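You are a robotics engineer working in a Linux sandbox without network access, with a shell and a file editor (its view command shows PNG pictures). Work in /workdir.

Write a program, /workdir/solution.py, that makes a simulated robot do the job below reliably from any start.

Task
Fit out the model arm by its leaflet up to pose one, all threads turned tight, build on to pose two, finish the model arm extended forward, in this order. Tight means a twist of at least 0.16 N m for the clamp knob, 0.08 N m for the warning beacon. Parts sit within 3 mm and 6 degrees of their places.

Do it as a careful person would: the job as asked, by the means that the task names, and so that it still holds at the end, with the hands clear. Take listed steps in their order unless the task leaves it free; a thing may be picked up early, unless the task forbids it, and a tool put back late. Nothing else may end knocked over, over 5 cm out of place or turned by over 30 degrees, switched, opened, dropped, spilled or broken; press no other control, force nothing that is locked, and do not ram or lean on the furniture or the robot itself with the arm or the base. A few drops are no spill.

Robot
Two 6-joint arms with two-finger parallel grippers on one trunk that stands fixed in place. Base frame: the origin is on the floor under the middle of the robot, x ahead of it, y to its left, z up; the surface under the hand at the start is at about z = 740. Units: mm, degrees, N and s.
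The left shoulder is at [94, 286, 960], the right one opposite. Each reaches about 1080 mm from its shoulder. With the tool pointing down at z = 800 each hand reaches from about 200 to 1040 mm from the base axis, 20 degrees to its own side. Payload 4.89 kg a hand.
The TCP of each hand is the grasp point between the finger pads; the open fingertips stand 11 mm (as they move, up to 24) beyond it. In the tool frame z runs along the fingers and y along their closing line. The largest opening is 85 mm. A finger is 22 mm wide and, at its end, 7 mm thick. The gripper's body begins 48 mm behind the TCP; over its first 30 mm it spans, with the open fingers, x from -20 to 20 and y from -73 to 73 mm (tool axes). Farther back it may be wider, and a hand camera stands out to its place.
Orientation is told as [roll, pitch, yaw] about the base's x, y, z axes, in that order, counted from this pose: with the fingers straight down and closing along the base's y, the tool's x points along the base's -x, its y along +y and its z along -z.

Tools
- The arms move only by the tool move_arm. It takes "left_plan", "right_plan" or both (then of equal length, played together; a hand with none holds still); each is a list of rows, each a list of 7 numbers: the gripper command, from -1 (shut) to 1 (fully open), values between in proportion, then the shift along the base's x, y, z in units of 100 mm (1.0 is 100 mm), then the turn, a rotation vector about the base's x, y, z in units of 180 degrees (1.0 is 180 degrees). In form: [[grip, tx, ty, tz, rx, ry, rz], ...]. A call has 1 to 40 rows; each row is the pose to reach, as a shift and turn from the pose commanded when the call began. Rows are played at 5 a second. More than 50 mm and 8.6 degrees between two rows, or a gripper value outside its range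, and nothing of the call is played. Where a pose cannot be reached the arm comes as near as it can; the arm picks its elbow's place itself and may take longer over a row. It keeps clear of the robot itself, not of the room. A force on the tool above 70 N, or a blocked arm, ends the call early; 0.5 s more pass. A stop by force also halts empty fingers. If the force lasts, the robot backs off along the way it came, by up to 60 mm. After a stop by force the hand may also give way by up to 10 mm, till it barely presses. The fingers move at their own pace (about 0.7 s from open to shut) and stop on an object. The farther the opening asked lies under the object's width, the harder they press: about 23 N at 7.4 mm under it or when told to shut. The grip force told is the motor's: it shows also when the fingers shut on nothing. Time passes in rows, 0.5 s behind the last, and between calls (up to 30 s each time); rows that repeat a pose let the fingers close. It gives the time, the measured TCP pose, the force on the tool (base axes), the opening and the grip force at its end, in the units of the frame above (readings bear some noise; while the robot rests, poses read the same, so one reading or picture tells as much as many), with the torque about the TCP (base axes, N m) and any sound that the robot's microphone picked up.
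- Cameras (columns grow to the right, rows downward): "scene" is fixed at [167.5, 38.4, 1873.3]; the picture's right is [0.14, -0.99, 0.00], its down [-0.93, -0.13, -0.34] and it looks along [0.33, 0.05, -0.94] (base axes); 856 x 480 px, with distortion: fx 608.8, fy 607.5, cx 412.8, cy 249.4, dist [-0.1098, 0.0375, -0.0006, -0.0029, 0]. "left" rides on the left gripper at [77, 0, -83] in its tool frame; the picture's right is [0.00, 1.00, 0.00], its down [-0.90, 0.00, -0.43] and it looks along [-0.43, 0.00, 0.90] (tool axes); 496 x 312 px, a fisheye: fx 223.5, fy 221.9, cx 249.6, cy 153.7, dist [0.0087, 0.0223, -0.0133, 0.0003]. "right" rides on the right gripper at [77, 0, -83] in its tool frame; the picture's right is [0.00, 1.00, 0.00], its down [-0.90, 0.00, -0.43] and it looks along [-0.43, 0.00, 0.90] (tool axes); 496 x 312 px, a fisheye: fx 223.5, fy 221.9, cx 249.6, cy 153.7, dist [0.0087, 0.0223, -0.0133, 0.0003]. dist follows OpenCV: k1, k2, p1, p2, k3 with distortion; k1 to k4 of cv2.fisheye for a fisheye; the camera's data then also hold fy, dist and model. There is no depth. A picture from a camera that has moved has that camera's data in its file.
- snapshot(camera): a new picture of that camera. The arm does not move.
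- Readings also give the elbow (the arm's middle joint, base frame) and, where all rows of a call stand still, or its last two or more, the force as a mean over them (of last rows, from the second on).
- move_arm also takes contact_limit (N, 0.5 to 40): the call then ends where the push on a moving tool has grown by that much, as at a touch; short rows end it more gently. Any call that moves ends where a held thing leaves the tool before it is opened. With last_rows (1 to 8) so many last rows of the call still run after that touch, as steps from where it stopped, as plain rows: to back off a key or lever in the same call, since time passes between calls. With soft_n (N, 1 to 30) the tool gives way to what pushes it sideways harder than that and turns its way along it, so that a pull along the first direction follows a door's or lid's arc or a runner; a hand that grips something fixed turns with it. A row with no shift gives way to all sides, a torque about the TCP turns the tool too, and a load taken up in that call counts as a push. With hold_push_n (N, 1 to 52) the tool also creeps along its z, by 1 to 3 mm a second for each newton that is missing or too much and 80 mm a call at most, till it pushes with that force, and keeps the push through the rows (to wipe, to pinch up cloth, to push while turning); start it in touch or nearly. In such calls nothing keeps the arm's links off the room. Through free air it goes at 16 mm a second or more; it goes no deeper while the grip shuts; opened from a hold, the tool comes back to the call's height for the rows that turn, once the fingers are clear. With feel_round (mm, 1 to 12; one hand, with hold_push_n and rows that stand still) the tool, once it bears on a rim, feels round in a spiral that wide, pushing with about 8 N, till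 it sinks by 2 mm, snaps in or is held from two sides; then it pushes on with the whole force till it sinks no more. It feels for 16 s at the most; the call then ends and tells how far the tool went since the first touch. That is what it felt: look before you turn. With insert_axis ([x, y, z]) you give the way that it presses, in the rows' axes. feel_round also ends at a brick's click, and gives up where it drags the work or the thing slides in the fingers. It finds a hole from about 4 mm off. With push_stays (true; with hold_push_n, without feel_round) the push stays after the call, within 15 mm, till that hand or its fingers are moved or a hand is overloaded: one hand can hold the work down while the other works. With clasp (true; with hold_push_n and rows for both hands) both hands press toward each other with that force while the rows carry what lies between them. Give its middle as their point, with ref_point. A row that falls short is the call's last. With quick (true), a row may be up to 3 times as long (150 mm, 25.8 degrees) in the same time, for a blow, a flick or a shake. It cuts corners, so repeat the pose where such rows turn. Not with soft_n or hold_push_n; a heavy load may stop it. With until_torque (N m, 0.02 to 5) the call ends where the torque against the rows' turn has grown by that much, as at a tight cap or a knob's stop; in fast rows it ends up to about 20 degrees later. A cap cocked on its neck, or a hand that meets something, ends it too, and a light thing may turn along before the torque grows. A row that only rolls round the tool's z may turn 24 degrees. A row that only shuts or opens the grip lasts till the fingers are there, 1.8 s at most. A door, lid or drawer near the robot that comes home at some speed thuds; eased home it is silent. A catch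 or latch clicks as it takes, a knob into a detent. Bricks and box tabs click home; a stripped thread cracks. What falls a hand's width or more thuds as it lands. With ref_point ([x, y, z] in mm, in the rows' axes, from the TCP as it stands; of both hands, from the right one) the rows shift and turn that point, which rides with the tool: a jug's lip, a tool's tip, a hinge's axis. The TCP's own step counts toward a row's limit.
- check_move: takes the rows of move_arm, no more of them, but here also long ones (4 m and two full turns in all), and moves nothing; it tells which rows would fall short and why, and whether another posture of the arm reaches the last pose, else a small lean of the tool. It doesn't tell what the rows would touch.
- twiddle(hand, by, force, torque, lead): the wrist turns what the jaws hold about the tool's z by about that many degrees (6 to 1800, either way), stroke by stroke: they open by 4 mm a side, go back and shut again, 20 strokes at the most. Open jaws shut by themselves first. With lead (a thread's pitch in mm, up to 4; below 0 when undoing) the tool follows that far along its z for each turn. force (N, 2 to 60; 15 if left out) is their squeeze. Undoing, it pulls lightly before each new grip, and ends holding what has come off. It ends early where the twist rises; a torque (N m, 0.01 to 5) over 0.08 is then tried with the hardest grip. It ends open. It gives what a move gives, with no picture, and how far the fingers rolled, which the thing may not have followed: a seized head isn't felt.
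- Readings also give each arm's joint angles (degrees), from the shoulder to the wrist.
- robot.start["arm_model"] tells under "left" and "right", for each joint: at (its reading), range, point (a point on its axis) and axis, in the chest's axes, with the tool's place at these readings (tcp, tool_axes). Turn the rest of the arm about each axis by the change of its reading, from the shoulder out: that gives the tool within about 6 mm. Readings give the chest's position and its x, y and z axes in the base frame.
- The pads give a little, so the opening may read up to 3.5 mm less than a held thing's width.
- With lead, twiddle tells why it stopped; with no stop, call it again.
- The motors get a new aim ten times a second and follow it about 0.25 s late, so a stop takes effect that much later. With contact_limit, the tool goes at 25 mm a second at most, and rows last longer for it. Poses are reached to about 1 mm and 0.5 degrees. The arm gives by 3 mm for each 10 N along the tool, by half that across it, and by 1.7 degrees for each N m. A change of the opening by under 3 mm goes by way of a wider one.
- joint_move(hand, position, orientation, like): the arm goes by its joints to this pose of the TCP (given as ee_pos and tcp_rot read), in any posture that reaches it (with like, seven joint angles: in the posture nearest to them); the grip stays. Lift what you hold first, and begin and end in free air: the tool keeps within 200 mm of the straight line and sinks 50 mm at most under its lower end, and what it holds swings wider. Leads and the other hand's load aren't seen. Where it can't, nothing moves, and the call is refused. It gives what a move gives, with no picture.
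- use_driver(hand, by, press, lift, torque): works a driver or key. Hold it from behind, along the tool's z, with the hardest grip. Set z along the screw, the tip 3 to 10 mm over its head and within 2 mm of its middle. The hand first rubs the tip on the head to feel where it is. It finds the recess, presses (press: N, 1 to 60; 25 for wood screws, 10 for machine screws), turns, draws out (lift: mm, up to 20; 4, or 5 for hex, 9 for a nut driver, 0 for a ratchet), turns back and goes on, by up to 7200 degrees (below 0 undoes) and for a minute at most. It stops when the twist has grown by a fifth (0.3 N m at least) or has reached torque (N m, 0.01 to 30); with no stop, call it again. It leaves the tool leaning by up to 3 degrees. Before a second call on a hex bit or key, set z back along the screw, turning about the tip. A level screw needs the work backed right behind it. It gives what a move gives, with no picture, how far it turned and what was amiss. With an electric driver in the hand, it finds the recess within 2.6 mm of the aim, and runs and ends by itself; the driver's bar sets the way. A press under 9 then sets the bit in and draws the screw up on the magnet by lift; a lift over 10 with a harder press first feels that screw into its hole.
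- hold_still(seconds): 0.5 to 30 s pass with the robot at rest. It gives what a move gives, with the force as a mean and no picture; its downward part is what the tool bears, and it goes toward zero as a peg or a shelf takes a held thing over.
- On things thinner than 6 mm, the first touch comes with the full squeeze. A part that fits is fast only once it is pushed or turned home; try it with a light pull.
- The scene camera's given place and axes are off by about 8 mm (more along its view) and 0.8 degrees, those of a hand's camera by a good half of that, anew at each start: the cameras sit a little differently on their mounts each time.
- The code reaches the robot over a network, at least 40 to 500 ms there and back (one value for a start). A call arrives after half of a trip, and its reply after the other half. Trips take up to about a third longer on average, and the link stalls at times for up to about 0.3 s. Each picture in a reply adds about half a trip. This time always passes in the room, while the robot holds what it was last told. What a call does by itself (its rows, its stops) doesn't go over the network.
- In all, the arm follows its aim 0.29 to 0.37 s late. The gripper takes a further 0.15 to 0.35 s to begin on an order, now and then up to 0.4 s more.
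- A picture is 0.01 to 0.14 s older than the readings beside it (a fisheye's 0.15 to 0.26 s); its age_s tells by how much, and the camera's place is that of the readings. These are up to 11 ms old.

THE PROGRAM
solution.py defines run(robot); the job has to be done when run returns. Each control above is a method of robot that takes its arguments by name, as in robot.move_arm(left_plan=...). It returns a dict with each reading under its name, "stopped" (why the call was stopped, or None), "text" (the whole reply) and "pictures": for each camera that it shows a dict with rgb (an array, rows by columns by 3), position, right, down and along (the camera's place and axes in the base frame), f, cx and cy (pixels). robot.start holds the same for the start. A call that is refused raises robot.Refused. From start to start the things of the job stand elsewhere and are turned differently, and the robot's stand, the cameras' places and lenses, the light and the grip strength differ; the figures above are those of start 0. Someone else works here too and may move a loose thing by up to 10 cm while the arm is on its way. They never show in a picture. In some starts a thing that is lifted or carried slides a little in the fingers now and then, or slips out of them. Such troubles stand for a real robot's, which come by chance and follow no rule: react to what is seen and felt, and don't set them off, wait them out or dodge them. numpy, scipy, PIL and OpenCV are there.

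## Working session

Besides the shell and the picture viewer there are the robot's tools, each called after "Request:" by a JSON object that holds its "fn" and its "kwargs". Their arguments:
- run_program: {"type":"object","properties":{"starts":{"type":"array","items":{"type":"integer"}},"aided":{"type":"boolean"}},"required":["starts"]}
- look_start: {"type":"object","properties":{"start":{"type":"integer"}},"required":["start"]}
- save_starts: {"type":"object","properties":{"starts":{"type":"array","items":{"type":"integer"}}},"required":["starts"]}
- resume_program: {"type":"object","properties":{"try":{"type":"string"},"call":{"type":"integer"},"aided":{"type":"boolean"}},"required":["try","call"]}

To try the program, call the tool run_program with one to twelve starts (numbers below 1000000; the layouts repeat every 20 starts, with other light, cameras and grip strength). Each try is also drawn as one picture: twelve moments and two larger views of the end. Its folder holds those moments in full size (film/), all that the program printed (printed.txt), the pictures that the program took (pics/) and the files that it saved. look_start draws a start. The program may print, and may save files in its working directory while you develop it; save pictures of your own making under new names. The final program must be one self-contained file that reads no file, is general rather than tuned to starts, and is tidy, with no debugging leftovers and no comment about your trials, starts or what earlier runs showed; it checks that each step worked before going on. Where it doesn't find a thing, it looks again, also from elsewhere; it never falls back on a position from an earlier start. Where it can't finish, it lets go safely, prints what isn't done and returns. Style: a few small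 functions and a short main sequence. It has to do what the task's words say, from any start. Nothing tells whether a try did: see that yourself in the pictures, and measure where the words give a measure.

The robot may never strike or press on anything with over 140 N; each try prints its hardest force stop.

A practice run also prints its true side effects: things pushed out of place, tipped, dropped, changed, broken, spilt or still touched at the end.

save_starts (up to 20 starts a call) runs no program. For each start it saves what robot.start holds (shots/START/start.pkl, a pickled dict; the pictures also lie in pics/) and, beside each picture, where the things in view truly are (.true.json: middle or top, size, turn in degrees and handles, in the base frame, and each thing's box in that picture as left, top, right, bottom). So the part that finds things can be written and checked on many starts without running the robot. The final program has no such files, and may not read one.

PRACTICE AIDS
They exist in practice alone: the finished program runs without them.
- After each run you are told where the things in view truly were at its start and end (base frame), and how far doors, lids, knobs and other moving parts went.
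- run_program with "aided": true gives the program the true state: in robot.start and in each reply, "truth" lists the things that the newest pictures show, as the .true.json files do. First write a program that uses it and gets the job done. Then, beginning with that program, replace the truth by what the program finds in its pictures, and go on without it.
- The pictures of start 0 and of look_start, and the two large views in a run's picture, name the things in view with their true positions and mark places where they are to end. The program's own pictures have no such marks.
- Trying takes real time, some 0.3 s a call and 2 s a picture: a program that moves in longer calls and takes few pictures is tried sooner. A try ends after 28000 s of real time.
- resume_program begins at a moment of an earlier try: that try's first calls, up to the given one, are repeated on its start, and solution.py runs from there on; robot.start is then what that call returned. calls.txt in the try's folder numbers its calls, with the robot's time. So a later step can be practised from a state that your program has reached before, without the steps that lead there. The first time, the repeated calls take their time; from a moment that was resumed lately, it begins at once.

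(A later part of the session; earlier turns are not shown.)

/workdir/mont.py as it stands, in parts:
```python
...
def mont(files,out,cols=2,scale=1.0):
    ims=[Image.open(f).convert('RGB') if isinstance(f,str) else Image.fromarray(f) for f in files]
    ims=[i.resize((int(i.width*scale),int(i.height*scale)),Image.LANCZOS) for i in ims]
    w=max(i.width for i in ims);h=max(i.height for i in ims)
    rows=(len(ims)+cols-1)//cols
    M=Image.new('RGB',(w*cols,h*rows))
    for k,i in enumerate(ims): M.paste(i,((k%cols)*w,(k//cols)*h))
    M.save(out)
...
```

```bash
cd /workdir; cat lib1.py main.py fit0.py geo0.py fitbase.py fitparts.py mont.py last.sh; cat shots/0/*/*.true.json 2>/dev/null | head -5; ls shots/0 shots/0/*; nproc; free -g
```

```text
import numpy as np, cv2, pickle, time
from scipy.spatial.transform import Rotation as Rot
np.set_printoptions(precision=2,suppress=True,linewidth=150)
R0 = np.diag([-1., 1., -1.])
def rot(*v): return Rot.from_rotvec(v,degrees=True).as_matrix()
def rpy(r=0,p=0,y=0): return Rot.from_euler('xyz',[r,p,y],degrees=True).as_matrix()@R0
CAMP=np.array([77.,0,-83]); CAMA=np.array([-0.4302,0,0.9028])
def rv(R): return Rot.from_matrix(R).as_rotvec(degrees=True)
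OUT=open('out.txt','w')
def say(*a): print(*a,file=OUT,flush=True)
class H:
    log=[]; last=None
    def __init__(s,robot,h,gap=None):
        s.r=robot; s.h=h; H.last=H.last or robot.start
        s.gap=gap if gap is not None else (85 if H.last[h+'_gripper_force']<3 else 0)
    def pose(s): return np.array(H.last[s.h+'_ee_pos'],float), rpy(*H.last[s.h+'_tcp_rot'])
    def rep(s,tag):
        o=H.last; h=s.h
        extra=[l for l in o['text'].split('\n') if not l.startswith(('left_','right_','chest','time_s','left joints','right joints'))]
        say(f"{o['time_s']:.1f}",tag,np.array(o[h+'_ee_pos']),np.array(o[h+'_tcp_rot']),'F',np.array(o[h+'_wrist_force']),'T',np.array(o[h+'_wrist_torque']),'gap',o[h+'_finger_gap'],o[h+'_gripper_force'],*extra)
    def rows(s,rows,tag='',**kw):
        g=s.gap/42.5-1
        H.last=s.r.move_arm(**{s.h+'_plan':[[g,*map(float,np.r_[np.array(d)/100,np.array(w)/180])] for d,w in rows]},**kw)
        if tag or H.last['stopped']: s.rep(tag)
        return H.last
    def by(s,d,w=(0,0,0),step=45,n=1,tag='',turn=8,**kw):
        d=np.array(d,float);w=np.array(w,float)
        n=int(max(n,np.ceil(np.linalg.norm(d)/step),np.ceil(np.linalg.norm(w)/turn)))
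        return s.rows([(d*(i+1)/n,w*(i+1)/n) for i in range(n)],tag,**kw)
    def go(s,p,R=None,gap=None,fine=0,**kw):
        if gap is not None: s.gap=gap
        for i in range(1+fine):
            p0,Rr=s.pose(); R=Rr if R is None else R
            s.by(np.array(p,float)-p0,rv(R@Rr.T),**kw)
    def grip(s,gap): s.gap=gap; s.by([0,0,0],tag='grip')
    def look(s,target,dist,R):
        c=np.array(target,float)-dist*(R@CAMA); return s.go(c-R@CAMP,R)
    def call(s,name,**kw): H.last=getattr(s.r,name)(hand=s.h,**kw); s.rep(name)
    def snap(s,name,cam=None):
        cam=cam or s.h; o=s.r.snapshot(camera=cam); pic=o['pictures'][cam]
        H.log.append(dict(name=name,hand=cam,pic=pic,last=H.last,truth=o.get('truth')))
        pickle.dump(H.log,open('log.pkl','wb')); return o
    def truth(s,*names):
        for t in s.r.snapshot(camera='scene')['truth']:
            if any(n in t['name'] for n in names): say('   truth',t['name'],t['centre'],t.get('yaw'),t.get('tilt'),t.get('now'))
B=np.array([670,130,740.])
EB={'left':np.array([-1.07,.2,-.66]),'right':np.array([.28,-.08,.57])}
def where(robot,name,k=0):
    t=[t for t in robot.snapshot(camera='scene')['truth'] if name in t['name']][k]; return np.array(t['centre']),t['yaw']
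def pick(a,name,Rf,dz,gap,k=0):
    for i in range(2):
        c,yaw=where(a.r,name,k); R=Rf(yaw); p=c+EB[a.h]+(dz(R) if callable(dz) else np.array([0,0,dz]))
        a.go(p+[0,0,120],R,gap=gap); a.go(p,fine=1)
        if np.linalg.norm(where(a.r,name,k)[0]-c)<3: break
        a.by([0,0,120])
    a.grip(0); p1,R1=a.pose(); a.snap(name+'0'); a.by([0,0,100]); a.snap(name); a.truth(name)
    return p-c-EB[a.h],R,yaw
def insert(a,name,axis,push=15):
    axis=np.array(axis,float)
    a.by(axis*20,step=3,contact_limit=4,tag='touch'); a.truth(name)
    a.by([0,0,0],n=5,hold_push_n=push,feel_round=4,insert_axis=list(axis),tag='feel'); a.truth(name)
def corner(R,h):
    x=R[:,0]*(1 if R[2,0]<0 else -1); return np.array([0,0,1.5-h])-24*R[:,2]-11*x
def turn(a,pivot,w,n,*names):
    for i in range(n):
        a.by([0,0,0],np.array(w)/n,n=3,ref_point=list(pivot+EB[a.h]-a.pose()[0]),tag='turn')
    a.truth(*names)
def ang(robot):
    A={}
    for c in ('scene','left','right'):
        for t in robot.snapshot(camera=c)['truth']:
            if 'now' in t: A[t['name'].split()[-1]]=t['now']
        if len(A)>=4: break
    return A
def low(R,h,up=1.5):
    # tcp offset from the centre (h above the table) with the lowest corner clear
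    depth=24*-R[2,2]+11*abs(R[2,0]); return -R[:,2]*max(0,(depth+up-h)/-R[2,2])
def run(robot):
    l=H(robot,'left',48); r=H(robot,'right',46); Q=rot(0,-90,0); e=EB['right']
    sh=57.0; E=B+[0,0,90]+rot(sh,0,0)@[0,0,90]
    # elbow: narrow sides from the front, camera outward
    R=rot(sh,0,0)@rot(0,-82,0)@rpy(0,0,180); P=E+[15,0,0]+rot(sh,0,0)@[0,0,55]+e
    r.go([520,-50,1000],rpy(0,-30,0))
    r.go([520,-50,1000],rot(0,-60,0)@rpy(0,0,-90))
    r.go(P-R[:,2]*110,R,gap=62); r.go(P-R[:,2]*12,tag='at'); r.grip(0); r.snap('sc','scene')
    turn(r,E,[63,0,0],6,'model arm'); r.snap('sc2','scene'); r.grip(62); r.by(-r.pose()[1][:,2]*70); r.truth('model arm'); r.by([0,0,120]); r.go([520,-50,1000],rot(0,-60,0)@rpy(0,0,-90)); r.go([520,-50,1000],rpy()); r.snap('el')
    A=ang(robot); say(A); sh,el=A['shoulder'],A['elbow']
    E=B+[0,0,90]+rot(sh,0,0)@[0,0,90]; Wr=E+rot(sh+el,0,0)@[0,0,85]
    d,R,yaw=pick(r,'blue m',lambda y:rpy(0,-25,y+90),lambda R:low(R,10),40)
    R1=rot(sh+el-90,0,0)@rpy(0,-25,0); S=Wr+[6.5-13,0,0]+e+R1@R.T@d
    r.go(S+[-60,-20,20],R1); r.snap('b1'); r.go(S+[-14,0,0],fine=1,tag='over'); insert(r,'blue m',[1,0,0])
    r.grip(40); r.by([-50,-30,60]); r.snap('b3'); r.truth('blue m','model arm')
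    R=rot(30,0,0)@rpy(0,0,90); P=Wr+[15,0,0]+rot(sh+el,0,0)@[0,0,30]+e
    r.go(P-R[:,2]*90,R,gap=56); r.go(P-R[:,2]*10,tag='at'); r.grip(0)
    turn(r,Wr,[-34,0,0],2,'model arm'); r.grip(56); r.by(-r.pose()[1][:,2]*90); r.truth('model arm'); r.snap('wr'); r.go([520,-150,1000],rpy())
    for name,h,off,gap in (('force s',8,30+8,56),('model hand',11,30+16+11,62)):
        A=ang(robot); say(A); sh,el,wr=A['shoulder'],A['elbow'],A['wrist']
        E=B+[0,0,90]+rot(sh,0,0)@[0,0,90]; Wr=E+rot(sh+el,0,0)@[0,0,85]; F=rot(sh+el+wr,0,0)
        if name=='force s': d,R,yaw=pick(r,name,lambda y:rpy(0,40,y),lambda R:corner(R,12),gap); d=d+[0,0,12-h]; y0=yaw
        else: d,R,yaw=pick(r,name,lambda y:rpy(0,40,y+270),lambda R:corner(R,23)+[0,0,5],gap); d=d+[0,0,23-h]; y0=yaw+270
        Q=F@rot(0,0,90-y0); S=Wr+[15,0,0]+F@[0,0,off]+e+Q@d
        r.go(S+[0,-80,80],Q@R); r.go(S+F@[0,0,50]); r.snap(name+'1'); r.go(S+F@[0,0,13],fine=1,tag='over'); insert(r,name,-F[:,2]); r.truth('model arm')
        r.grip(gap); r.by([0,-60,60]); r.snap(name+'3'); r.truth(name); r.go([520,-150,1000],rpy())
from geo0 import *
from scipy.spatial import ConvexHull
from scipy.ndimage import map_coordinates
from scipy.optimize import least_squares
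def frame(p=(0,0,0),r=(0,0,0)):
    T=np.eye(4); T[:3,:3]=Rot.from_rotvec(r,degrees=True).as_matrix(); T[:3,3]=p; return T
def ap(T,P): return np.asarray(P,float)@T[:3,:3].T+T[:3,3]
def circle(r,n=36):
    a=np.arange(n)*2*np.pi/n; return r*np.c_[np.cos(a),np.sin(a)]
def rect(a,b,c=0):
    a,b=a/2,b/2
    if not c: return np.array([[a,-b],[a,b],[-a,b],[-a,-b]])
    return np.array([[a,c-b],[a,b-c],[a-c,b],[c-a,b],[-a,b-c],[-a,c-b],[c-a,-b],[a-c,-b]])
def stadium(r0,r1,l):
    a=np.linspace(0,np.pi,19)
    return np.r_[np.c_[r1*np.cos(a),l+r1*np.sin(a)],np.c_[-r0*np.cos(a),-r0*np.sin(a)]]
class Prism:
    def __init__(s,poly,z0,z1,T=np.eye(4),top=1.,use=True,name=''):
        n=len(poly); s.use=use; s.name=name
        s.V=ap(T,np.r_[np.c_[poly,np.full(n,z0)],np.c_[poly*top,np.full(n,z1)]])
        i=np.arange(n); j=(i+1)%n
        N=np.cross(s.V[j]-s.V[i],s.V[i+n]-s.V[i]); N/=np.linalg.norm(N,axis=1)[:,None]
        s.N=np.r_[N,[-T[:3,2],T[:3,2]]]; s.D=(s.N*s.V[np.r_[i,0,n]]).sum(1)
        s.E=np.r_[np.c_[i,j,i,0*i+n],np.c_[i+n,j+n,i,0*i+n+1],np.c_[j,j+n,i,j]]
        s.crease=(s.N[s.E[:,2]]*s.N[s.E[:,3]]).sum(1)<0.5
    def hides(s,c,P):
        d=P-c; den=d@s.N.T; num=s.D-0.15-s.N@c
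        with np.errstate(divide='ignore',invalid='ignore'): t=num/den
        lo=np.where(den<0,t,-np.inf).max(1); hi=np.where(den>0,t,np.inf).min(1)
        return (lo<hi)&(lo<1)&(hi>0)
def samples(solids,cam,px=2.5):
    out=[]
    for k,s in enumerate(solids):
        if not s.use: continue
        f=s.N@cam.c>s.D; a,b=f[s.E[:,2]],f[s.E[:,3]]
        for e in np.flatnonzero((a!=b)|(a&b&s.crease)):
            i,j=s.E[e,:2]; L=np.linalg.norm(cam.project(s.V[i])-cam.project(s.V[j])); n=max(1,int(L/px))
            for t in (np.arange(n)+.5)/n: out.append((k,i,j,t))
    S=np.array(out); P,_=points(solids,S); ok=np.ones(len(S),bool)
    for s in solids: ok&=~s.hides(cam.c,P)
    uv=cam.project(P); ok&=(uv[:,0]>8)&(uv[:,0]<488)&(uv[:,1]>6)&(uv[:,1]<306)&(np.hypot(*(uv-cam.pp).T)<225)
    return S[ok]
def points(solids,S):
    V=np.concatenate([s.V for s in solids]); o=np.cumsum([0]+[len(s.V) for s in solids])[S[:,0].astype(int)]
    A,B=V[o+S[:,1].astype(int)],V[o+S[:,2].astype(int)]
    return A+(B-A)*S[:,3:],(B-A)/np.linalg.norm(B-A,axis=1)[:,None]
def search(cam,P,D,rng):
    uv=cam.project(P); t=cam.project(P+0.1*D)-uv; t/=np.linalg.norm(t,axis=1)[:,None]+1e-12; n=np.c_[-t[:,1],t[:,0]]
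    s=np.arange(-rng-1,rng+1.01,0.25); q=uv[:,None,None]+s[None,:,None,None]*n[:,None,None]+np.array([-.7,0,.7])[None,None,:,None]*t[:,None,None]
    im=cam.rgb.astype(np.float32); q=q.astype(np.float32).reshape(len(P),-1,2)
    prof=cv2.remap(im,q[...,0],q[...,1],cv2.INTER_CUBIC).reshape(len(P),len(s),3,3).mean(2)
    g=np.linalg.norm(prof[:,6:]-prof[:,:-6],axis=2); s=s[3:-3]
    pk=(g[:,1:-1]>=g[:,:-2])&(g[:,1:-1]>g[:,2:])
    sc=np.where(pk,np.minimum(g[:,1:-1],80)*np.exp(-0.5*(s[1:-1]/(0.7*rng))**2),0); k=sc.argmax(1)+1; i=np.arange(len(P))
    a,b,c=g[i,k-1],g[i,k],g[i,k+1]; d=s[k]+0.25*0.5*(a-c)/np.minimum(a-2*b+c,-1e-6)
    w=np.where(sc.max(1)>0,np.clip((b-10)/30,0,1),0)
    return uv+np.where(w>0,d,0)[:,None]*n,n,w
def fingers(pic,gap=85):
    p,R=Bot.campose(None,pic); T=np.eye(4);T[:3,:3]=R;T[:3,3]=p
    return [Prism(rect(34,30),-40,18,T@frame((0,sg*(gap/2+10),0)),use=False) for sg in (1,-1)]+[Prism(rect(50,160),-120,-22,T,use=False)]
def overlay(cam,solids,sc=4,box=None):
    S=samples(solids,cam,2); P,_=points(solids,S); uv=cam.project(P)
    im=cv2.resize(cam.rgb,None,fx=sc,fy=sc,interpolation=cv2.INTER_CUBIC)
    for u,v in (uv+.5)*sc-.5: cv2.circle(im,(int(round(u)),int(round(v))),1,(255,0,255),-1)
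    if box is not None:
        c=cam.project(box[0]); x,y=np.clip(((c-box[1])*sc).astype(int),0,None); im=im[y:y+2*box[1]*sc,x:x+2*box[1]*sc]
    return im[::-1,::-1]
def joint_fit(views,build,par,free,rngs=(4,3,2,1.5,1.5),prior=None,verbose=True):
    """views: list of (pic, hand); par has off_<hand>_<i>"""
    def cams(par): return [Cam(p,np.array([par.get(f'{h}{i}',0) for i in range(13)])) for p,h,*_ in views]
    for rng in rngs:
        sol=build(par); C=cams(par); obs=[]
        for c,v in zip(C,views):
            S=samples(sol+fingers(c.pic,*v[2:]),c)
            if len(S)==0: obs.append(None); continue
            P,D=points(sol,S); obs.append((S,*search(c,P,D,rng)))
        def res(x,split=False):
            q=dict(par); q.update(zip(free,x)); sol=build(q); r=[]
            for c,o in zip(cams(q),obs):
                if o is None: r.append(np.zeros(0)); continue
                S,uv,n,w=o; r.append(((c.project(points(sol,S)[0])-uv)*n).sum(1))
            return r if split else np.concatenate(r)
        x=np.array([par[k] for k in free],float); W=np.concatenate([o[3] for o in obs if o is not None])
        r=res(x); J=np.stack([(res(x+0.01*e)-r)/0.01 for e in np.eye(len(x))],1); dx=0*x
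        for _ in range(10):
            w=W/(1+((r+J@dx)/(0.2*rng))**2); H=J.T@(J*w[:,None])+0.3*np.eye(len(x)); dx=-np.linalg.solve(H,J.T@(w*r))
        par=dict(par); par.update(zip(free,x+dx))
    rs=res(x+dx,True)
    if verbose: print('median resid',np.round([np.median(abs(r[o[3]>.5])) if o is not None and (o[3]>.5).any() else -1 for r,o in zip(rs,obs)],2))
    return par,cams(par),dict(zip(free,0.5*np.sqrt(np.diag(np.linalg.inv(H)))))
from lib0 import *
class Cam:
    def __init__(s,pic,off=np.zeros(6)):
        s.pic=pic; s.rgb=pic['rgb']
        R=np.stack([pic['right'],pic['down'],pic['along']],1); R=Rot.from_matrix(R).as_matrix()
        off=np.r_[off,np.zeros(13-len(off))]; s.c=pic['position']+R@off[:3]+off[6:9]; s.R=R@Rot.from_rotvec(off[3:6],degrees=True).as_matrix()
        s.f=np.array([pic['f'],pic['fy']])+off[9:11]; s.pp=np.array([pic['cx'],pic['cy']])+off[11:13]; s.k=pic['dist']
    def project(s,P):
        q=(np.asarray(P,float)-s.c)@s.R; r=np.hypot(q[...,0],q[...,1])+1e-9; t=np.arctan2(r,q[...,2]); k=s.k
        td=t*(1+k[0]*t**2+k[1]*t**4+k[2]*t**6+k[3]*t**8)
        return q[...,:2]*(td/r)[...,None]*s.f+s.pp
    def ray(s,uv):
        m=(np.asarray(uv,float)-s.pp)/s.f; td=np.linalg.norm(m,axis=-1)+1e-9; t=td.copy();k=s.k
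        for _ in range(8): t=td/(1+k[0]*t**2+k[1]*t**4+k[2]*t**6+k[3]*t**8)
        return np.concatenate([m*(np.sin(t)/td)[...,None],np.cos(t)[...,None]],-1)@s.R.T
    def ortho(s,o,u,v,nu,nv,sc):
        U,V=np.meshgrid(np.arange(nu*sc)/sc,np.arange(nv*sc)/sc)
        P=np.array(o,float)+U[...,None]*np.array(u,float)+V[...,None]*np.array(v,float)
        m=s.project(P).astype(np.float32); return cv2.remap(s.rgb,m[...,0],m[...,1],cv2.INTER_CUBIC)
from fit0 import *
from mont import mont
L=[e for e in pickle.load(open('runs/005_start0/log.pkl','rb')) if e['name'] not in ('a2','a3','H','I','J','l','m','n')]; off=pickle.load(open('off0.pkl','rb'))
par=dict(px=0,py=25,pw=130,pl=260,ph=8,s1x=-47,s1y=137,s2x=-47,s2y=-87,sr=4,sh=20,bx=25,by=130,br=12,bh=20,bsr=4,bsh=30,gx=0,gw=40,gl=84,gh=28,qx=0,qy=62,qw=10,qh=36,
 pr=29,pz=42,tr=34,tz=52,ex=43,ey=-67,er=16,eh=20,epr=5,eph=28,cr=26,c0=-28,c1=-13,u0=-12.5,u1=3.5,ur0=22,ur1=19,f0=7,f1=23,fr0=17,fr1=14,wx=21,wr=16,w0=282,w1=289,wpr=5,wph=297,
 yr=16,gr=13,blr=9,ys=13,gs=10,bs=7,X=670,Y=130,Z=740,waist=-30,zs=90,ze=180,zw=265)
for h in off:
    for i in range(6): par[f'{h}{i}']=off[h][i]
SIDE=np.array([[0,0,1,0],[1,0,0,0],[0,1,0,0],[0,0,0,1.]])  # prism z along model x, prism x along model y
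def build(p):
    class q: pass
    q.__dict__; 
    for k,v in p.items(): setattr(q,k,v)
    B=frame((q.X,q.Y,q.Z)); at=lambda x,y:B@frame((x,y,0)); W=B@frame(r=(0,0,q.waist)); J=lambda z:W@frame((0,0,z))@SIDE
    return [Prism(rect(q.pw,q.pl),0,q.ph,at(q.px,q.py)),Prism(circle(q.sr),q.ph,q.sh,at(q.s1x,q.s1y)),Prism(circle(q.sr),q.ph,q.sh,at(q.s2x,q.s2y)),
     Prism(circle(q.br),q.ph,q.bh,at(q.bx,q.by)),Prism(circle(q.bsr),q.bh,q.bsh,at(q.bx,q.by)),Prism(rect(q.gw,q.gl),q.ph,q.gh,at(q.gx,q.gl/2)),Prism(rect(q.qw,q.qw),q.gh,q.qh,at(q.qx,q.qy)),
     Prism(circle(q.pr),q.ph,q.pz,B),Prism(circle(q.tr),q.pz,q.tz,B),Prism(circle(q.er),q.ph,q.eh,at(q.ex,q.ey)),Prism(circle(q.epr),q.eh,q.eph,at(q.ex,q.ey)),
     Prism(circle(q.cr),q.c0,q.c1,J(q.zs)),Prism(rect(36,40),q.c0,q.c1,J(70),use=False),Prism(stadium(q.ur0,q.ur1,q.ze-q.zs),q.u0,q.u1,J(q.zs)),Prism(stadium(q.fr0,q.fr1,q.zw-q.ze),q.f0,q.f1,J(q.ze)),
     Prism(circle(q.wr),q.w0,q.w1,W@frame((q.wx,0,0))),Prism(circle(q.wpr),q.w1,q.wph,W@frame((q.wx,0,0))),
     Prism(circle(q.yr),q.c0-.05,q.c0,J(q.zs)),Prism(circle(q.gr),q.u0-.05,q.u0,J(q.ze)),Prism(circle(q.blr),q.f0-.05,q.f0,J(q.zw)),
     Prism(rect(q.ys,q.ys),q.c0-.05,q.c0,J(q.zs)),Prism(rect(q.gs,q.gs),q.u0-.05,q.u0,J(q.ze)),Prism(rect(q.bs,q.bs),q.f0-.05,q.f0,J(q.zw))]
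if __name__=='__main__':
    views=[(e['pic'],e['hand']) for e in L]
    free=[k for k in par if k not in('waist','zs','ze','zw')]
    par,C,sd=joint_fit(views,build,par,free,rngs=(6,5,4,3,2,2,1.5))
    print({k:(round(float(v),1)) for k,v in par.items()})
    pickle.dump(par,open('basepar.pkl','wb'))
    N={e['name']:c for e,c in zip(L,C)}; sol=build(par)
    mont([overlay(N[n],sol+fingers(N[n].pic),3,(np.array([670,130,740])+t,75)) for n,t in [('c2',[0,110,20]),('e',[0,100,20]),('C',[0,-60,20]),('h',[-20,0,90]),('j',[0,0,240]),('c3',[0,0,90]),('D',[0,0,110]),('F',[0,0,240])]],'v/a.png',4,1)
from fit0 import *
from mont import mont
import glob
V=[(e['pic'],e['hand']) for e in pickle.load(open('runs/005_start0/log.pkl','rb')) if e['name'] not in('a2','a3')]
for f in glob.glob('runs/004_start0/*.pkl'):
    for h,p in pickle.load(open(f,'rb'))['pictures'].items(): V.append((p,h))
bp=pickle.load(open('basepar2.pkl','rb')); offs={k:v for k,v in bp.items() if k.startswith(('left','right'))}
def P(q,n): return lambda k:q[n+k]
def motor(q,T,peg):
    r=rect(q['w'],q['w'],q['c']); s=[Prism(r,0,q['a'],T),Prism(r,q['a'],q['b'],T),Prism(r,q['b'],q['l'],T)]
    if 'sw' in q: s.append(Prism(rect(q['sw'],q['sw']),-q['sl'],0,T))
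    if peg: s.append(Prism(circle(q['pr']),q['l'],q['pl'],T))
    return s
up=lambda q:frame((q['x'],q['y'],q['z']),(0,0,q['yaw']))
side=lambda q:frame((q['x'],q['y'],q['z']+q['w']/2),(0,0,q['yaw']))@frame((17,0,0),(0,-90,0))
J={
'knob':(lambda q:[Prism(circle(q['r']),0,q['h'],up(q))],dict(x=367,y=312,yaw=0,r=14,h=20)),
'white':(lambda q:[Prism(circle(q['r']),0,q['h'],up(q))],dict(x=499,y=365,yaw=0,r=16,h=15)),
'orange':(lambda q:[Prism(circle(q['r']),0,q['h'],up(q))],dict(x=653,y=-192,yaw=0,r=13,h=15)),
'beacon':(lambda q:[Prism(circle(q['r']),0,q['a'],up(q)),Prism(circle(q['r2']),q['a'],q['b'],up(q)),Prism(circle(q['r2']),q['b'],q['h'],up(q),top=q['t']/q['r2'])],dict(x=581,y=459,yaw=0,r=14.5,a=12,r2=14,b=33,h=41,t=8)),
'stop':(lambda q:[Prism(circle(q['r']),0,q['a'],up(q)),Prism(circle(q['r2']),q['a'],q['b'],up(q)),Prism(circle(q['r2']),q['b'],q['h'],up(q),top=q['t']/q['r2'])],dict(x=525,y=-212,yaw=0,r=12.5,a=13,r2=17,b=19,h=24,t=13)),
'sensor':(lambda q:[Prism(circle(q['r']),0,q['a'],up(q)),Prism(rect(q['w'],q['w']),q['a'],q['h'],up(q))],dict(x=498,y=-277,yaw=81,r=18,a=16,w=10,h=24)),
'red':(lambda q:motor(q,up(q),0),dict(x=626,y=390,yaw=49,w=35,c=4,a=6,b=27,l=36)),
'yellow':(lambda q:motor(q,side(q),1),dict(x=542,y=257,yaw=8,w=35,c=4,a=7,b=26,l=34,sw=11,sl=10,pr=5,pl=42)),
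'green':(lambda q:motor(q,side(q),1),dict(x=548,y=147,yaw=22,w=28,c=3,a=7,b=26,l=34,sw=9,sl=10,pr=5,pl=42)),
'blue':(lambda q:motor(q,side(q),0),dict(x=529,y=47,yaw=12,w=20,c=2,a=7,b=26,l=34,sw=7,sl=10)),
'hand':(lambda q:[Prism(rect(q['l'],q['w']),0,q['a'],up(q))]+[x for s in(1,-1) for x in (Prism(rect(q['jl'],q['jw']),q['a'],q['b'],up(q)@frame((s*q['jx'],0,0))),Prism(rect(q['fl'],q['fw']),q['b'],q['h'],up(q)@frame((s*q['fx'],0,0))))],dict(x=676,y=-28,yaw=15,l=42,w=26,a=22,jl=12,jw=16,jx=12,b=27,fl=6,fw=12,fx=12,h=46)),
}
ims=[]
for n,(f,par) in J.items():
    par=dict(par,z=740.3,**offs); c=np.array([par['x'],par['y'],755]); vs=[]
    for p,h in V:
        cam=Cam(p); uv=cam.project(c); d=np.linalg.norm(c-cam.c)
        if d<330 and 100<uv[0]<400 and 15<uv[1]<200: vs.append((d,p,h))
    vs=[v[1:] for v in sorted(vs,key=lambda v:v[0])][:6]
    free=[k for k in par if k not in offs and k!='z']
    par,C,sd=joint_fit(vs,f,par,free,rngs=(3,2.5,2,1.5,1.5),verbose=False)
    print(n,len(vs),' '.join(f'{k}={par[k]:.1f}' for k in free))
    for cam in C[:2]: ims.append(cv2.resize(overlay(cam,f(par),6,(c,int(223*34/np.linalg.norm(c-cam.c))))[:,:].copy(),(230,230),interpolation=cv2.INTER_AREA))
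mont(ims,'v/a.png',8,1)
import sys
from PIL import Image
def mont(files,out,cols=2,scale=1.0):
    ims=[Image.open(f).convert('RGB') if isinstance(f,str) else Image.fromarray(f) for f in files]
    ims=[i.resize((int(i.width*scale),int(i.height*scale)),Image.LANCZOS) for i in ims]
    w=max(i.width for i in ims);h=max(i.height for i in ims)
    rows=(len(ims)+cols-1)//cols
    M=Image.new('RGB',(w*cols,h*rows))
    for k,i in enumerate(ims): M.paste(i,((k%cols)*w,(k//cols)*h))
    M.save(out)
if __name__=='__main__':
    mont(sys.argv[4:],sys.argv[1],int(sys.argv[2]),float(sys.argv[3]))
d=$(ls -d runs/* | tail -1); cat $d/out.txt | sed 's/; the commanded pose.*//; s/the force on the tool changed by as much as was asked/CONTACT/; s/stops so far: [0-9]*, the hardest at [0-9]* N//; s/it sank and bears again, or is held from two sides/SANK/; s/the [a-z]* tool went since the first touch/went/; s/stopped in row \([0-9]*\) ([a-z]* hand)/row\1/; s/  */ /g'
{"time_s": 0.0, "things": [{"name": "clamp knob", "centre": [367.0, 312.0, 750.0], "size": [28.0, 28.0, 20.0], "yaw": 34.0, "tilt": 0, "foot_top_z": [740.0, 760.0], "box": [175, -40, 197, -19]}, {"name": "clamp knob", "centre": [427.0, 117.0, 750.0], "size": [28.0, 28.0, 20.0], "yaw": -92.0, "tilt": 0, "foot_top_z": [740.0, 760.0], "box": [83, 9, 105, 31]}, {"name": "warning beacon", "centre": [581.0, 459.0, 760.0], "size": [29.0, 29.0, 41.0], "yaw": -155.0, "tilt": 0, "foot_top_z": [740.0, 781.0], "box": [262, 74, 279, 92]}, {"name": "stop button", "centre": [525.0, -212.0, 752.0], "size": [34.0, 34.0, 24.0], "yaw": -175.0, "tilt": 0, "foot_top_z": [740.0, 764.0], "box": [7, 79, 21, 97]}, {"name": "red motor", "centre": [626.0, 390.0, 758.0], "size": [35.0, 35.0, 36.0], "yaw": 49.0, "tilt": 0, "foot_top_z": [740.0, 776.0], "box":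 [218, 94, 245, 122]}, {"name": "yellow motor", "centre": [543.0, 257.0, 757.0], "size": [35.0, 35.0, 52.0], "yaw": -82.0, "tilt": 90, "foot_top_z": [740.0, 775.0], "box": [142, 51, 172, 83]}, {"name": "white encoder", "centre": [499.0, 365.0, 747.0], "size": [32.0, 32.0, 15.0], "yaw": -73.0, "tilt": 0, "foot_top_z": [740.0, 755.0], "box": [205, 28, 226, 47]}, {"name": "green motor", "centre": [549.0, 147.0, 754.0], "size": [28.0, 28.0, 52.0], "yaw": -68.0, "tilt": 90, "foot_top_z": [740.0, 768.0], "box": [96, 60, 123, 90]}, {"name": "orange encoder", "centre": [653.0, -192.0, 747.0], "size": [26.0, 26.0, 15.0], "yaw": -68.0, "tilt": 0, "foot_top_z": [740.0, 755.0], "box": [24, 125, 33, 136]}, {"name": "blue motor", "centre": [534.0, 48.0, 750.0], "size": [20.0, 20.0, 44.0], "yaw": -78.0, "tilt": 90, "foot_top_z": [740.0, 760.0], "box": [64, 62, 84, 87]}, {"name": "force sensor", "centre": [498.0, -277.0, 752.0], "size": [36.0, 36.0, 24.0], "yaw": 81.0, "tilt": 0, "foot_top_z": [740.0, 764.0], "box": [-3, 73, 10, 92]}, {"name": "model hand", "centre": [676.0, -28.0, 763.0], "size": [42.0, 26.0, 46.0], "yaw": -165.0, "tilt": 0, "foot_top_z": [740.0, 786.0], "box": [52, 126, 75, 148]}, {"name": "model arm wrist", "centre": [688.0, 119.0, 1022.0], "moves": "turns", "axis": [0.87, -0.5, 0.0], "pivot": [670.0, 130.0, 1005.0], "now": -0.0, "shut_open": [-100.0, 100.0], "box": [5, 204, 41, 239]}, {"name": "model arm elbow", "centre": [683.0, 122.0, 957.0], "moves": "turns", "axis": [0.87, -0.5, 0.0], "pivot": [670.0, 130.0, 920.0], "now": 0.0, "shut_open": [-30.0, 135.0], "box": [14, 169, 80, 236]}, {"name": "model arm shoulder", "centre": [666.0, 132.0, 871.0], "moves": "turns", "axis": [0.87, -0.5, 0.0], "pivot": [670.0, 130.0, 830.0], "now": 0.0, "shut_open": [-30.0, 90.0],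 "box": [49, 136, 107, 185]}, {"name": "arm leaflet", "centre": [870.0, 409.0, 873.0], "size": [420.0, 193.0, 265.0], "yaw": -89.0, "tilt": 0, "foot_top_z": [740.0, 1005.0], "box": [107, 170, 355, 320]}]}{"time_s": 0.0, "things": [{"name": "clamp knob", "centre": [367.0, 312.0, 750.0], "size": [28.0, 28.0, 20.0], "yaw": 34.0, "tilt": 0, "foot_top_z": [740.0, 760.0], "box": [437, -1, 459, 23]}, {"name": "clamp knob", "centre": [427.0, 117.0, 750.0], "size": [28.0, 28.0, 20.0], "yaw": -92.0, "tilt": 0, "foot_top_z": [740.0, 760.0], "box": [371, 3, 394, 24]}, {"name": "warning beacon", "centre": [581.0, 459.0, 760.0], "size": [29.0, 29.0, 41.0], "yaw": -155.0, "tilt": 0, "foot_top_z": [740.0, 781.0], "box": [466, 97, 482, 113]}, {"name": "stop button", "centre": [525.0, -212.0, 752.0], "size": [34.0, 34.0, 24.0], "yaw": -175.0, "tilt": 0, "foot_top_z": [740.0, 764.0], "box": [200, 40, 221, 60]}, {"name": "red motor", "centre": [626.0, 390.0, 758.0], "size": [35.0, 35.0, 36.0], "yaw": 49.0, "tilt": 0, "foot_top_z": [740.0, 776.0], "box": [446, 107, 466, 129]}, {"name": "yellow motor", "centre": [543.0, 257.0, 757.0], "size": [35.0, 35.0, 52.0], "yaw": -82.0, "tilt": 90, "foot_top_z": [740.0, 775.0], "box": [417, 64, 442, 94]}, {"name": "white encoder", "centre": [499.0, 365.0, 747.0], "size": [32.0, 32.0, 15.0], "yaw": -73.0, "tilt": 0, "foot_top_z": [740.0, 755.0], "box": [449, 58, 465, 77]}, {"name": "green motor", "centre": [549.0, 147.0, 754.0], "size": [28.0, 28.0, 52.0], "yaw": -68.0, "tilt": 90, "foot_top_z": [740.0, 768.0], "box": [381, 60, 402, 88]}, {"name": "orange encoder", "centre": [653.0, -192.0, 747.0], "size": [26.0, 26.0, 15.0], "yaw": -68.0, "tilt": 0, "foot_top_z": [740.0, 755.0], "box": [217, 109, 231, 124]}, {"name": "blue motor", "centre": [534.0, 48.0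, 750.0], "size": [20.0, 20.0, 44.0], "yaw": -78.0, "tilt": 90, "foot_top_z": [740.0, 760.0], "box": [342, 48, 358, 73]}, {"name": "force sensor", "centre": [498.0, -277.0, 752.0], "size": [36.0, 36.0, 24.0], "yaw": 81.0, "tilt": 0, "foot_top_z": [740.0, 764.0], "box": [164, 28, 187, 50]}, {"name": "model hand", "centre": [676.0, -28.0, 763.0], "size": [42.0, 26.0, 46.0], "yaw": -165.0, "tilt": 0, "foot_top_z": [740.0, 786.0], "box": [298, 117, 316, 143]}, {"name": "model arm wrist", "centre": [688.0, 119.0, 1022.0], "moves": "turns", "axis": [0.87, -0.5, 0.0], "pivot": [670.0, 130.0, 1005.0], "now": -0.0, "shut_open": [-100.0, 100.0], "box": [434, 197, 477, 235]}, {"name": "model arm elbow", "centre": [683.0, 122.0, 957.0], "moves": "turns", "axis": [0.87, -0.5, 0.0], "pivot": [670.0, 130.0, 920.0], "now": 0.0, "shut_open": [-30.0, 135.0], "box": [401, 159, 466, 225]}, {"name": "model arm shoulder", "centre": [666.0, 132.0, 871.0], "moves": "turns", "axis": [0.87, -0.5, 0.0], "pivot": [670.0, 130.0, 830.0], "now": 0.0, "shut_open": [-30.0, 90.0], "box": [384, 128, 439, 179]}, {"name": "arm leaflet", "centre": [870.0, 409.0, 873.0], "size": [420.0, 193.0, 265.0], "yaw": -89.0, "tilt": 0, "foot_top_z": [740.0, 1005.0], "box": [354, 162, 508, 310]}]}{"time_s": 0.0, "things": [{"name": "clamp knob", "centre": [367.0, 312.0, 750.0], "size": [28.0, 28.0, 20.0], "yaw": 34.0, "tilt": 0, "foot_top_z": [740.0, 760.0], "box": [278, 332, 295, 348]}, {"name": "clamp knob", "centre": [427.0, 117.0, 750.0], "size": [28.0, 28.0, 20.0], "yaw": -92.0, "tilt": 0, "foot_top_z": [740.0, 760.0], "box": [387, 313, 402, 330]}, {"name": "warning beacon", "centre": [581.0, 459.0, 760.0], "size": [29.0, 29.0, 41.0], "yaw": -155.0, "tilt": 0, "foot_top_z": [740.0, 781.0], "box": [226, 215, 244, 234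]}, {"name": "stop button", "centre": [525.0, -212.0, 752.0], "size": [34.0, 34.0, 24.0], "yaw": -175.0, "tilt": 0, "foot_top_z": [740.0, 764.0], "box": [561, 283, 579, 301]}, {"name": "red motor", "centre": [626.0, 390.0, 758.0], "size": [35.0, 35.0, 36.0], "yaw": 49.0, "tilt": 0, "foot_top_z": [740.0, 776.0], "box": [260, 194, 286, 222]}, {"name": "yellow motor", "centre": [543.0, 257.0, 757.0], "size": [35.0, 35.0, 52.0], "yaw": -82.0, "tilt": 90, "foot_top_z": [740.0, 775.0], "box": [321, 241, 342, 267]}, {"name": "white encoder", "centre": [499.0, 365.0, 747.0], "size": [32.0, 32.0, 15.0], "yaw": -73.0, "tilt": 0, "foot_top_z": [740.0, 755.0], "box": [265, 262, 283, 280]}, {"name": "green motor", "centre": [549.0, 147.0, 754.0], "size": [28.0, 28.0, 52.0], "yaw": -68.0, "tilt": 90, "foot_top_z": [740.0, 768.0], "box": [379, 246, 397, 272]}, {"name": "orange encoder", "centre": [653.0, -192.0, 747.0], "size": [26.0, 26.0, 15.0], "yaw": -68.0, "tilt": 0, "foot_top_z": [740.0, 755.0], "box": [555, 224, 569, 239]}, {"name": "blue motor", "centre": [534.0, 48.0, 750.0], "size": [20.0, 20.0, 44.0], "yaw": -78.0, "tilt": 90, "foot_top_z": [740.0, 760.0], "box": [431, 261, 443, 285]}, {"name": "force sensor", "centre": [498.0, -277.0, 752.0], "size": [36.0, 36.0, 24.0], "yaw": 81.0, "tilt": 0, "foot_top_z": [740.0, 764.0], "box": [592, 300, 612, 320]}, {"name": "model hand", "centre": [676.0, -28.0, 763.0], "size": [42.0, 26.0, 46.0], "yaw": -165.0, "tilt": 0, "foot_top_z": [740.0, 786.0], "box": [474, 196, 491, 222]}, {"name": "model arm wrist", "centre": [688.0, 119.0, 1022.0], "moves": "turns", "axis": [0.87, -0.5, 0.0], "pivot": [670.0, 130.0, 1005.0], "now": -0.0, "shut_open": [-100.0, 100.0], "box": [397, 115, 421, 137]}, {"name": "model arm elbow", "centre": [683.0,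 122.0, 957.0], "moves": "turns", "axis": [0.87, -0.5, 0.0], "pivot": [670.0, 130.0, 920.0], "now": 0.0, "shut_open": [-30.0, 135.0], "box": [396, 130, 420, 170]}, {"name": "model arm shoulder", "centre": [666.0, 132.0, 871.0], "moves": "turns", "axis": [0.87, -0.5, 0.0], "pivot": [670.0, 130.0, 830.0], "now": 0.0, "shut_open": [-30.0, 90.0], "box": [388, 154, 415, 201]}, {"name": "arm leaflet", "centre": [870.0, 409.0, 873.0], "size": [420.0, 193.0, 265.0], "yaw": -89.0, "tilt": 0, "foot_top_z": [740.0, 1005.0], "box": [162, -6, 390, 157]}]}shots/0/start.pkl

shots/0:
pics
start.pkl

shots/0/pics:
000_left.json
000_left.png
000_left.true.json
000_right.json
000_right.png
000_right.true.json
000_scene.json
000_scene.png
000_scene.true.json
2
               total        used        free      shared  buff/cache   available
Mem:               3           0           3           0           0           3
Swap:              0           0           0
```

View /workdir/start0/pics/000_scene.png

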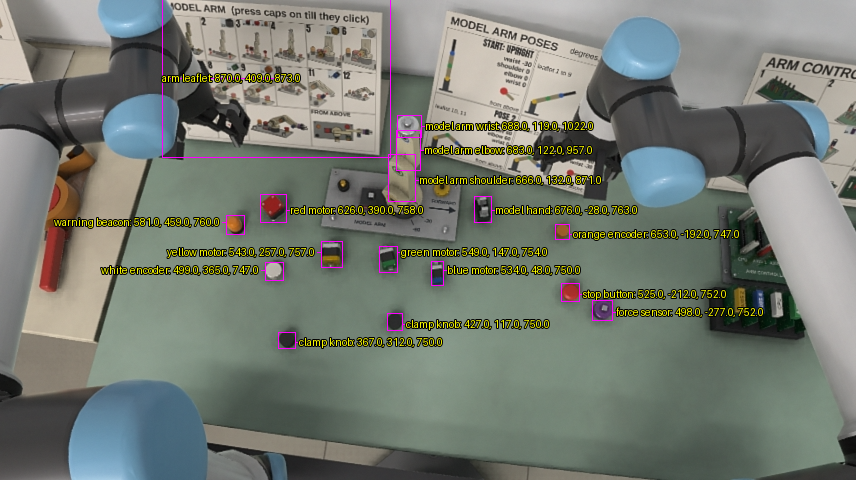

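```bash
cd /workdir; ls v; ls runs/005_start0 runs/012_start0; python3 -c "
import pickle
for r in ['005','006','007','009','010','011','012']:
    L=pickle.load(open(f'runs/{r}_start0/log.pkl','rb')); print(r,[e['name'] for e in L])
s=pickle.load(open('shots/0/start.pkl','rb')); print(s.keys()); print(s['arm_model']['left'])
import cv2,scipy,numpy,sys; print(cv2.__version__,scipy.__version__,numpy.__version__,sys.version)
"; cat runs/012_start0/calls.txt | head -20
```

```text
a.png
b.png
runs/005_start0:
calls.txt
film
film.png
log.pkl
pics
printed.txt
solution.py

runs/012_start0:
calls.txt
film
film.png
log.pkl
out.txt
pics
printed.txt
solution.py
005 ['a', 'a2', 'a3', 'b', 'c', 'c2', 'c3', 'c4', 'c5', 'd', 'e', 'f', 'g', 'h', 'i', 'j', 'k', 'l', 'm', 'n', 'A', 'B', 'C', 'D', 'E', 'F', 'G', 'H', 'I', 'J']
006 ['held0', 'held', 'after']
007 ['red', 'beacon']
009 ['beacon0', 'beacon', 'stop0', 'stop', 'yellow m0', 'yellow m', 'y1', 'y2', 'y3']
010 ['white0', 'white', 'e1', 'e3', 's1', 'green m0', 'green m', 'g1', 'g3', 'orange0', 'orange', 'o1', 'o3']
011 ['green m0', 'green m', 'g1', 'g3', 'orange0', 'orange', 'o1', 'o3', 'el', 'blue m0', 'blue m', 'b1', 'b3', 'wr']
012 ['sc', 'sc2', 'el', 'blue m0', 'blue m', 'b1', 'b3', 'wr', 'force s0', 'force s', 'force s1', 'force s3', 'model hand0', 'model hand', 'model hand1', 'model hand3']
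dict_keys(['stopped', 'text', 'time_s', 'left_ee_pos', 'left_tcp_rot', 'left_wrist_force', 'left_wrist_torque', 'left_finger_gap', 'left_gripper_force', 'left_joint angles', 'left_elbow', 'right_ee_pos', 'right_tcp_rot', 'right_wrist_force', 'right_wrist_torque', 'right_finger_gap', 'right_gripper_force', 'right_joint angles', 'right_elbow', 'chest position', 'chest axes', 'pictures', 'arm_model'])
{'at': [-14.37, 6.48, 0.0, 94.76, 101.24, 90.0, -14.37], 'range': [[-170.0, 170.0], [-95.0, 112.0], [0.0, 0.0], [2.0, 164.0], [-66.0, 273.0], [-170.0, 170.0], [-175.0, 175.0]], 'point': [[60.0, 420.0, 0.0], [94.2, 286.3, 0.0], [94.2, 286.3, 0.0], [108.2, 425.1, 422.3], [480.7, 520.5, 345.9], [512.2, 397.5, 345.9], [609.1, 422.3, 245.9]], 'axis': [[0.0, 0.0, -1.0], [-0.2481, 0.9687, 0.0], [0.0, 0.0, 0.0], [-0.2481, 0.9687, 0.0], [0.2481, -0.9687, 0.0], [0.9687, 0.2481, -0.0001], [0.0, 0.0001, 1.0]], 'slides': [False, False, False, False, False, False, False], 'tcp': [609.1, 422.3, 103.8], 'tool_axes': [[-1.0, 0.0, 0.0], [0.0, 1.0, -0.0001], [0.0, -0.0001, -1.0]]}
4.12.0 1.16.1 2.3.5 3.13.15 (main, Aug  5 2026, 12:25:43) [GCC 15.3.0]
1 1.7 s move_arm
2 2.7 s move_arm
3 3.7 s move_arm
4 4.7 s move_arm
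5 6.3 s move_arm
6 7.3 s move_arm
7 8.2 s move_arm
8 9.2 s move_arm
9 10.4 s move_arm
10 11.4 s move_arm
11 12.4 s move_arm
12 13.3 s move_arm
13 14.5 s move_arm
14 15.5 s move_arm
15 16.9 s move_arm
16 17.0 s snapshot
17 19.2 s move_arm
18 19.3 s snapshot
19 22.3 s move_arm
20 23.4 s move_arm
```

```bash
cd /workdir; python3 -c "
import pickle
from mont import mont
L={e['name']:e for e in pickle.load(open('runs/005_start0/log.pkl','rb'))}
mont([L[n]['pic']['rgb'][::-1,::-1].copy() for n in ['a','b','c','c2','c3','d','e','h','j','A','C','D']],'v/a.png',3,1)
L={e['name']:e for e in pickle.load(open('runs/012_start0/log.pkl','rb'))}
L.update({e['name']:e for e in pickle.load(open('runs/010_start0/log.pkl','rb'))})
L.update({e['name']:e for e in pickle.load(open('runs/009_start0/log.pkl','rb'))})
mont([L[n]['pic']['rgb'][::-1,::-1].copy() for n in ['beacon0','stop','yellow m0','y1','white0','e1','green m','g1','blue m','force s','force s1','model hand']],'v/b.png',3,1)
"
```

```text
(no output)
```

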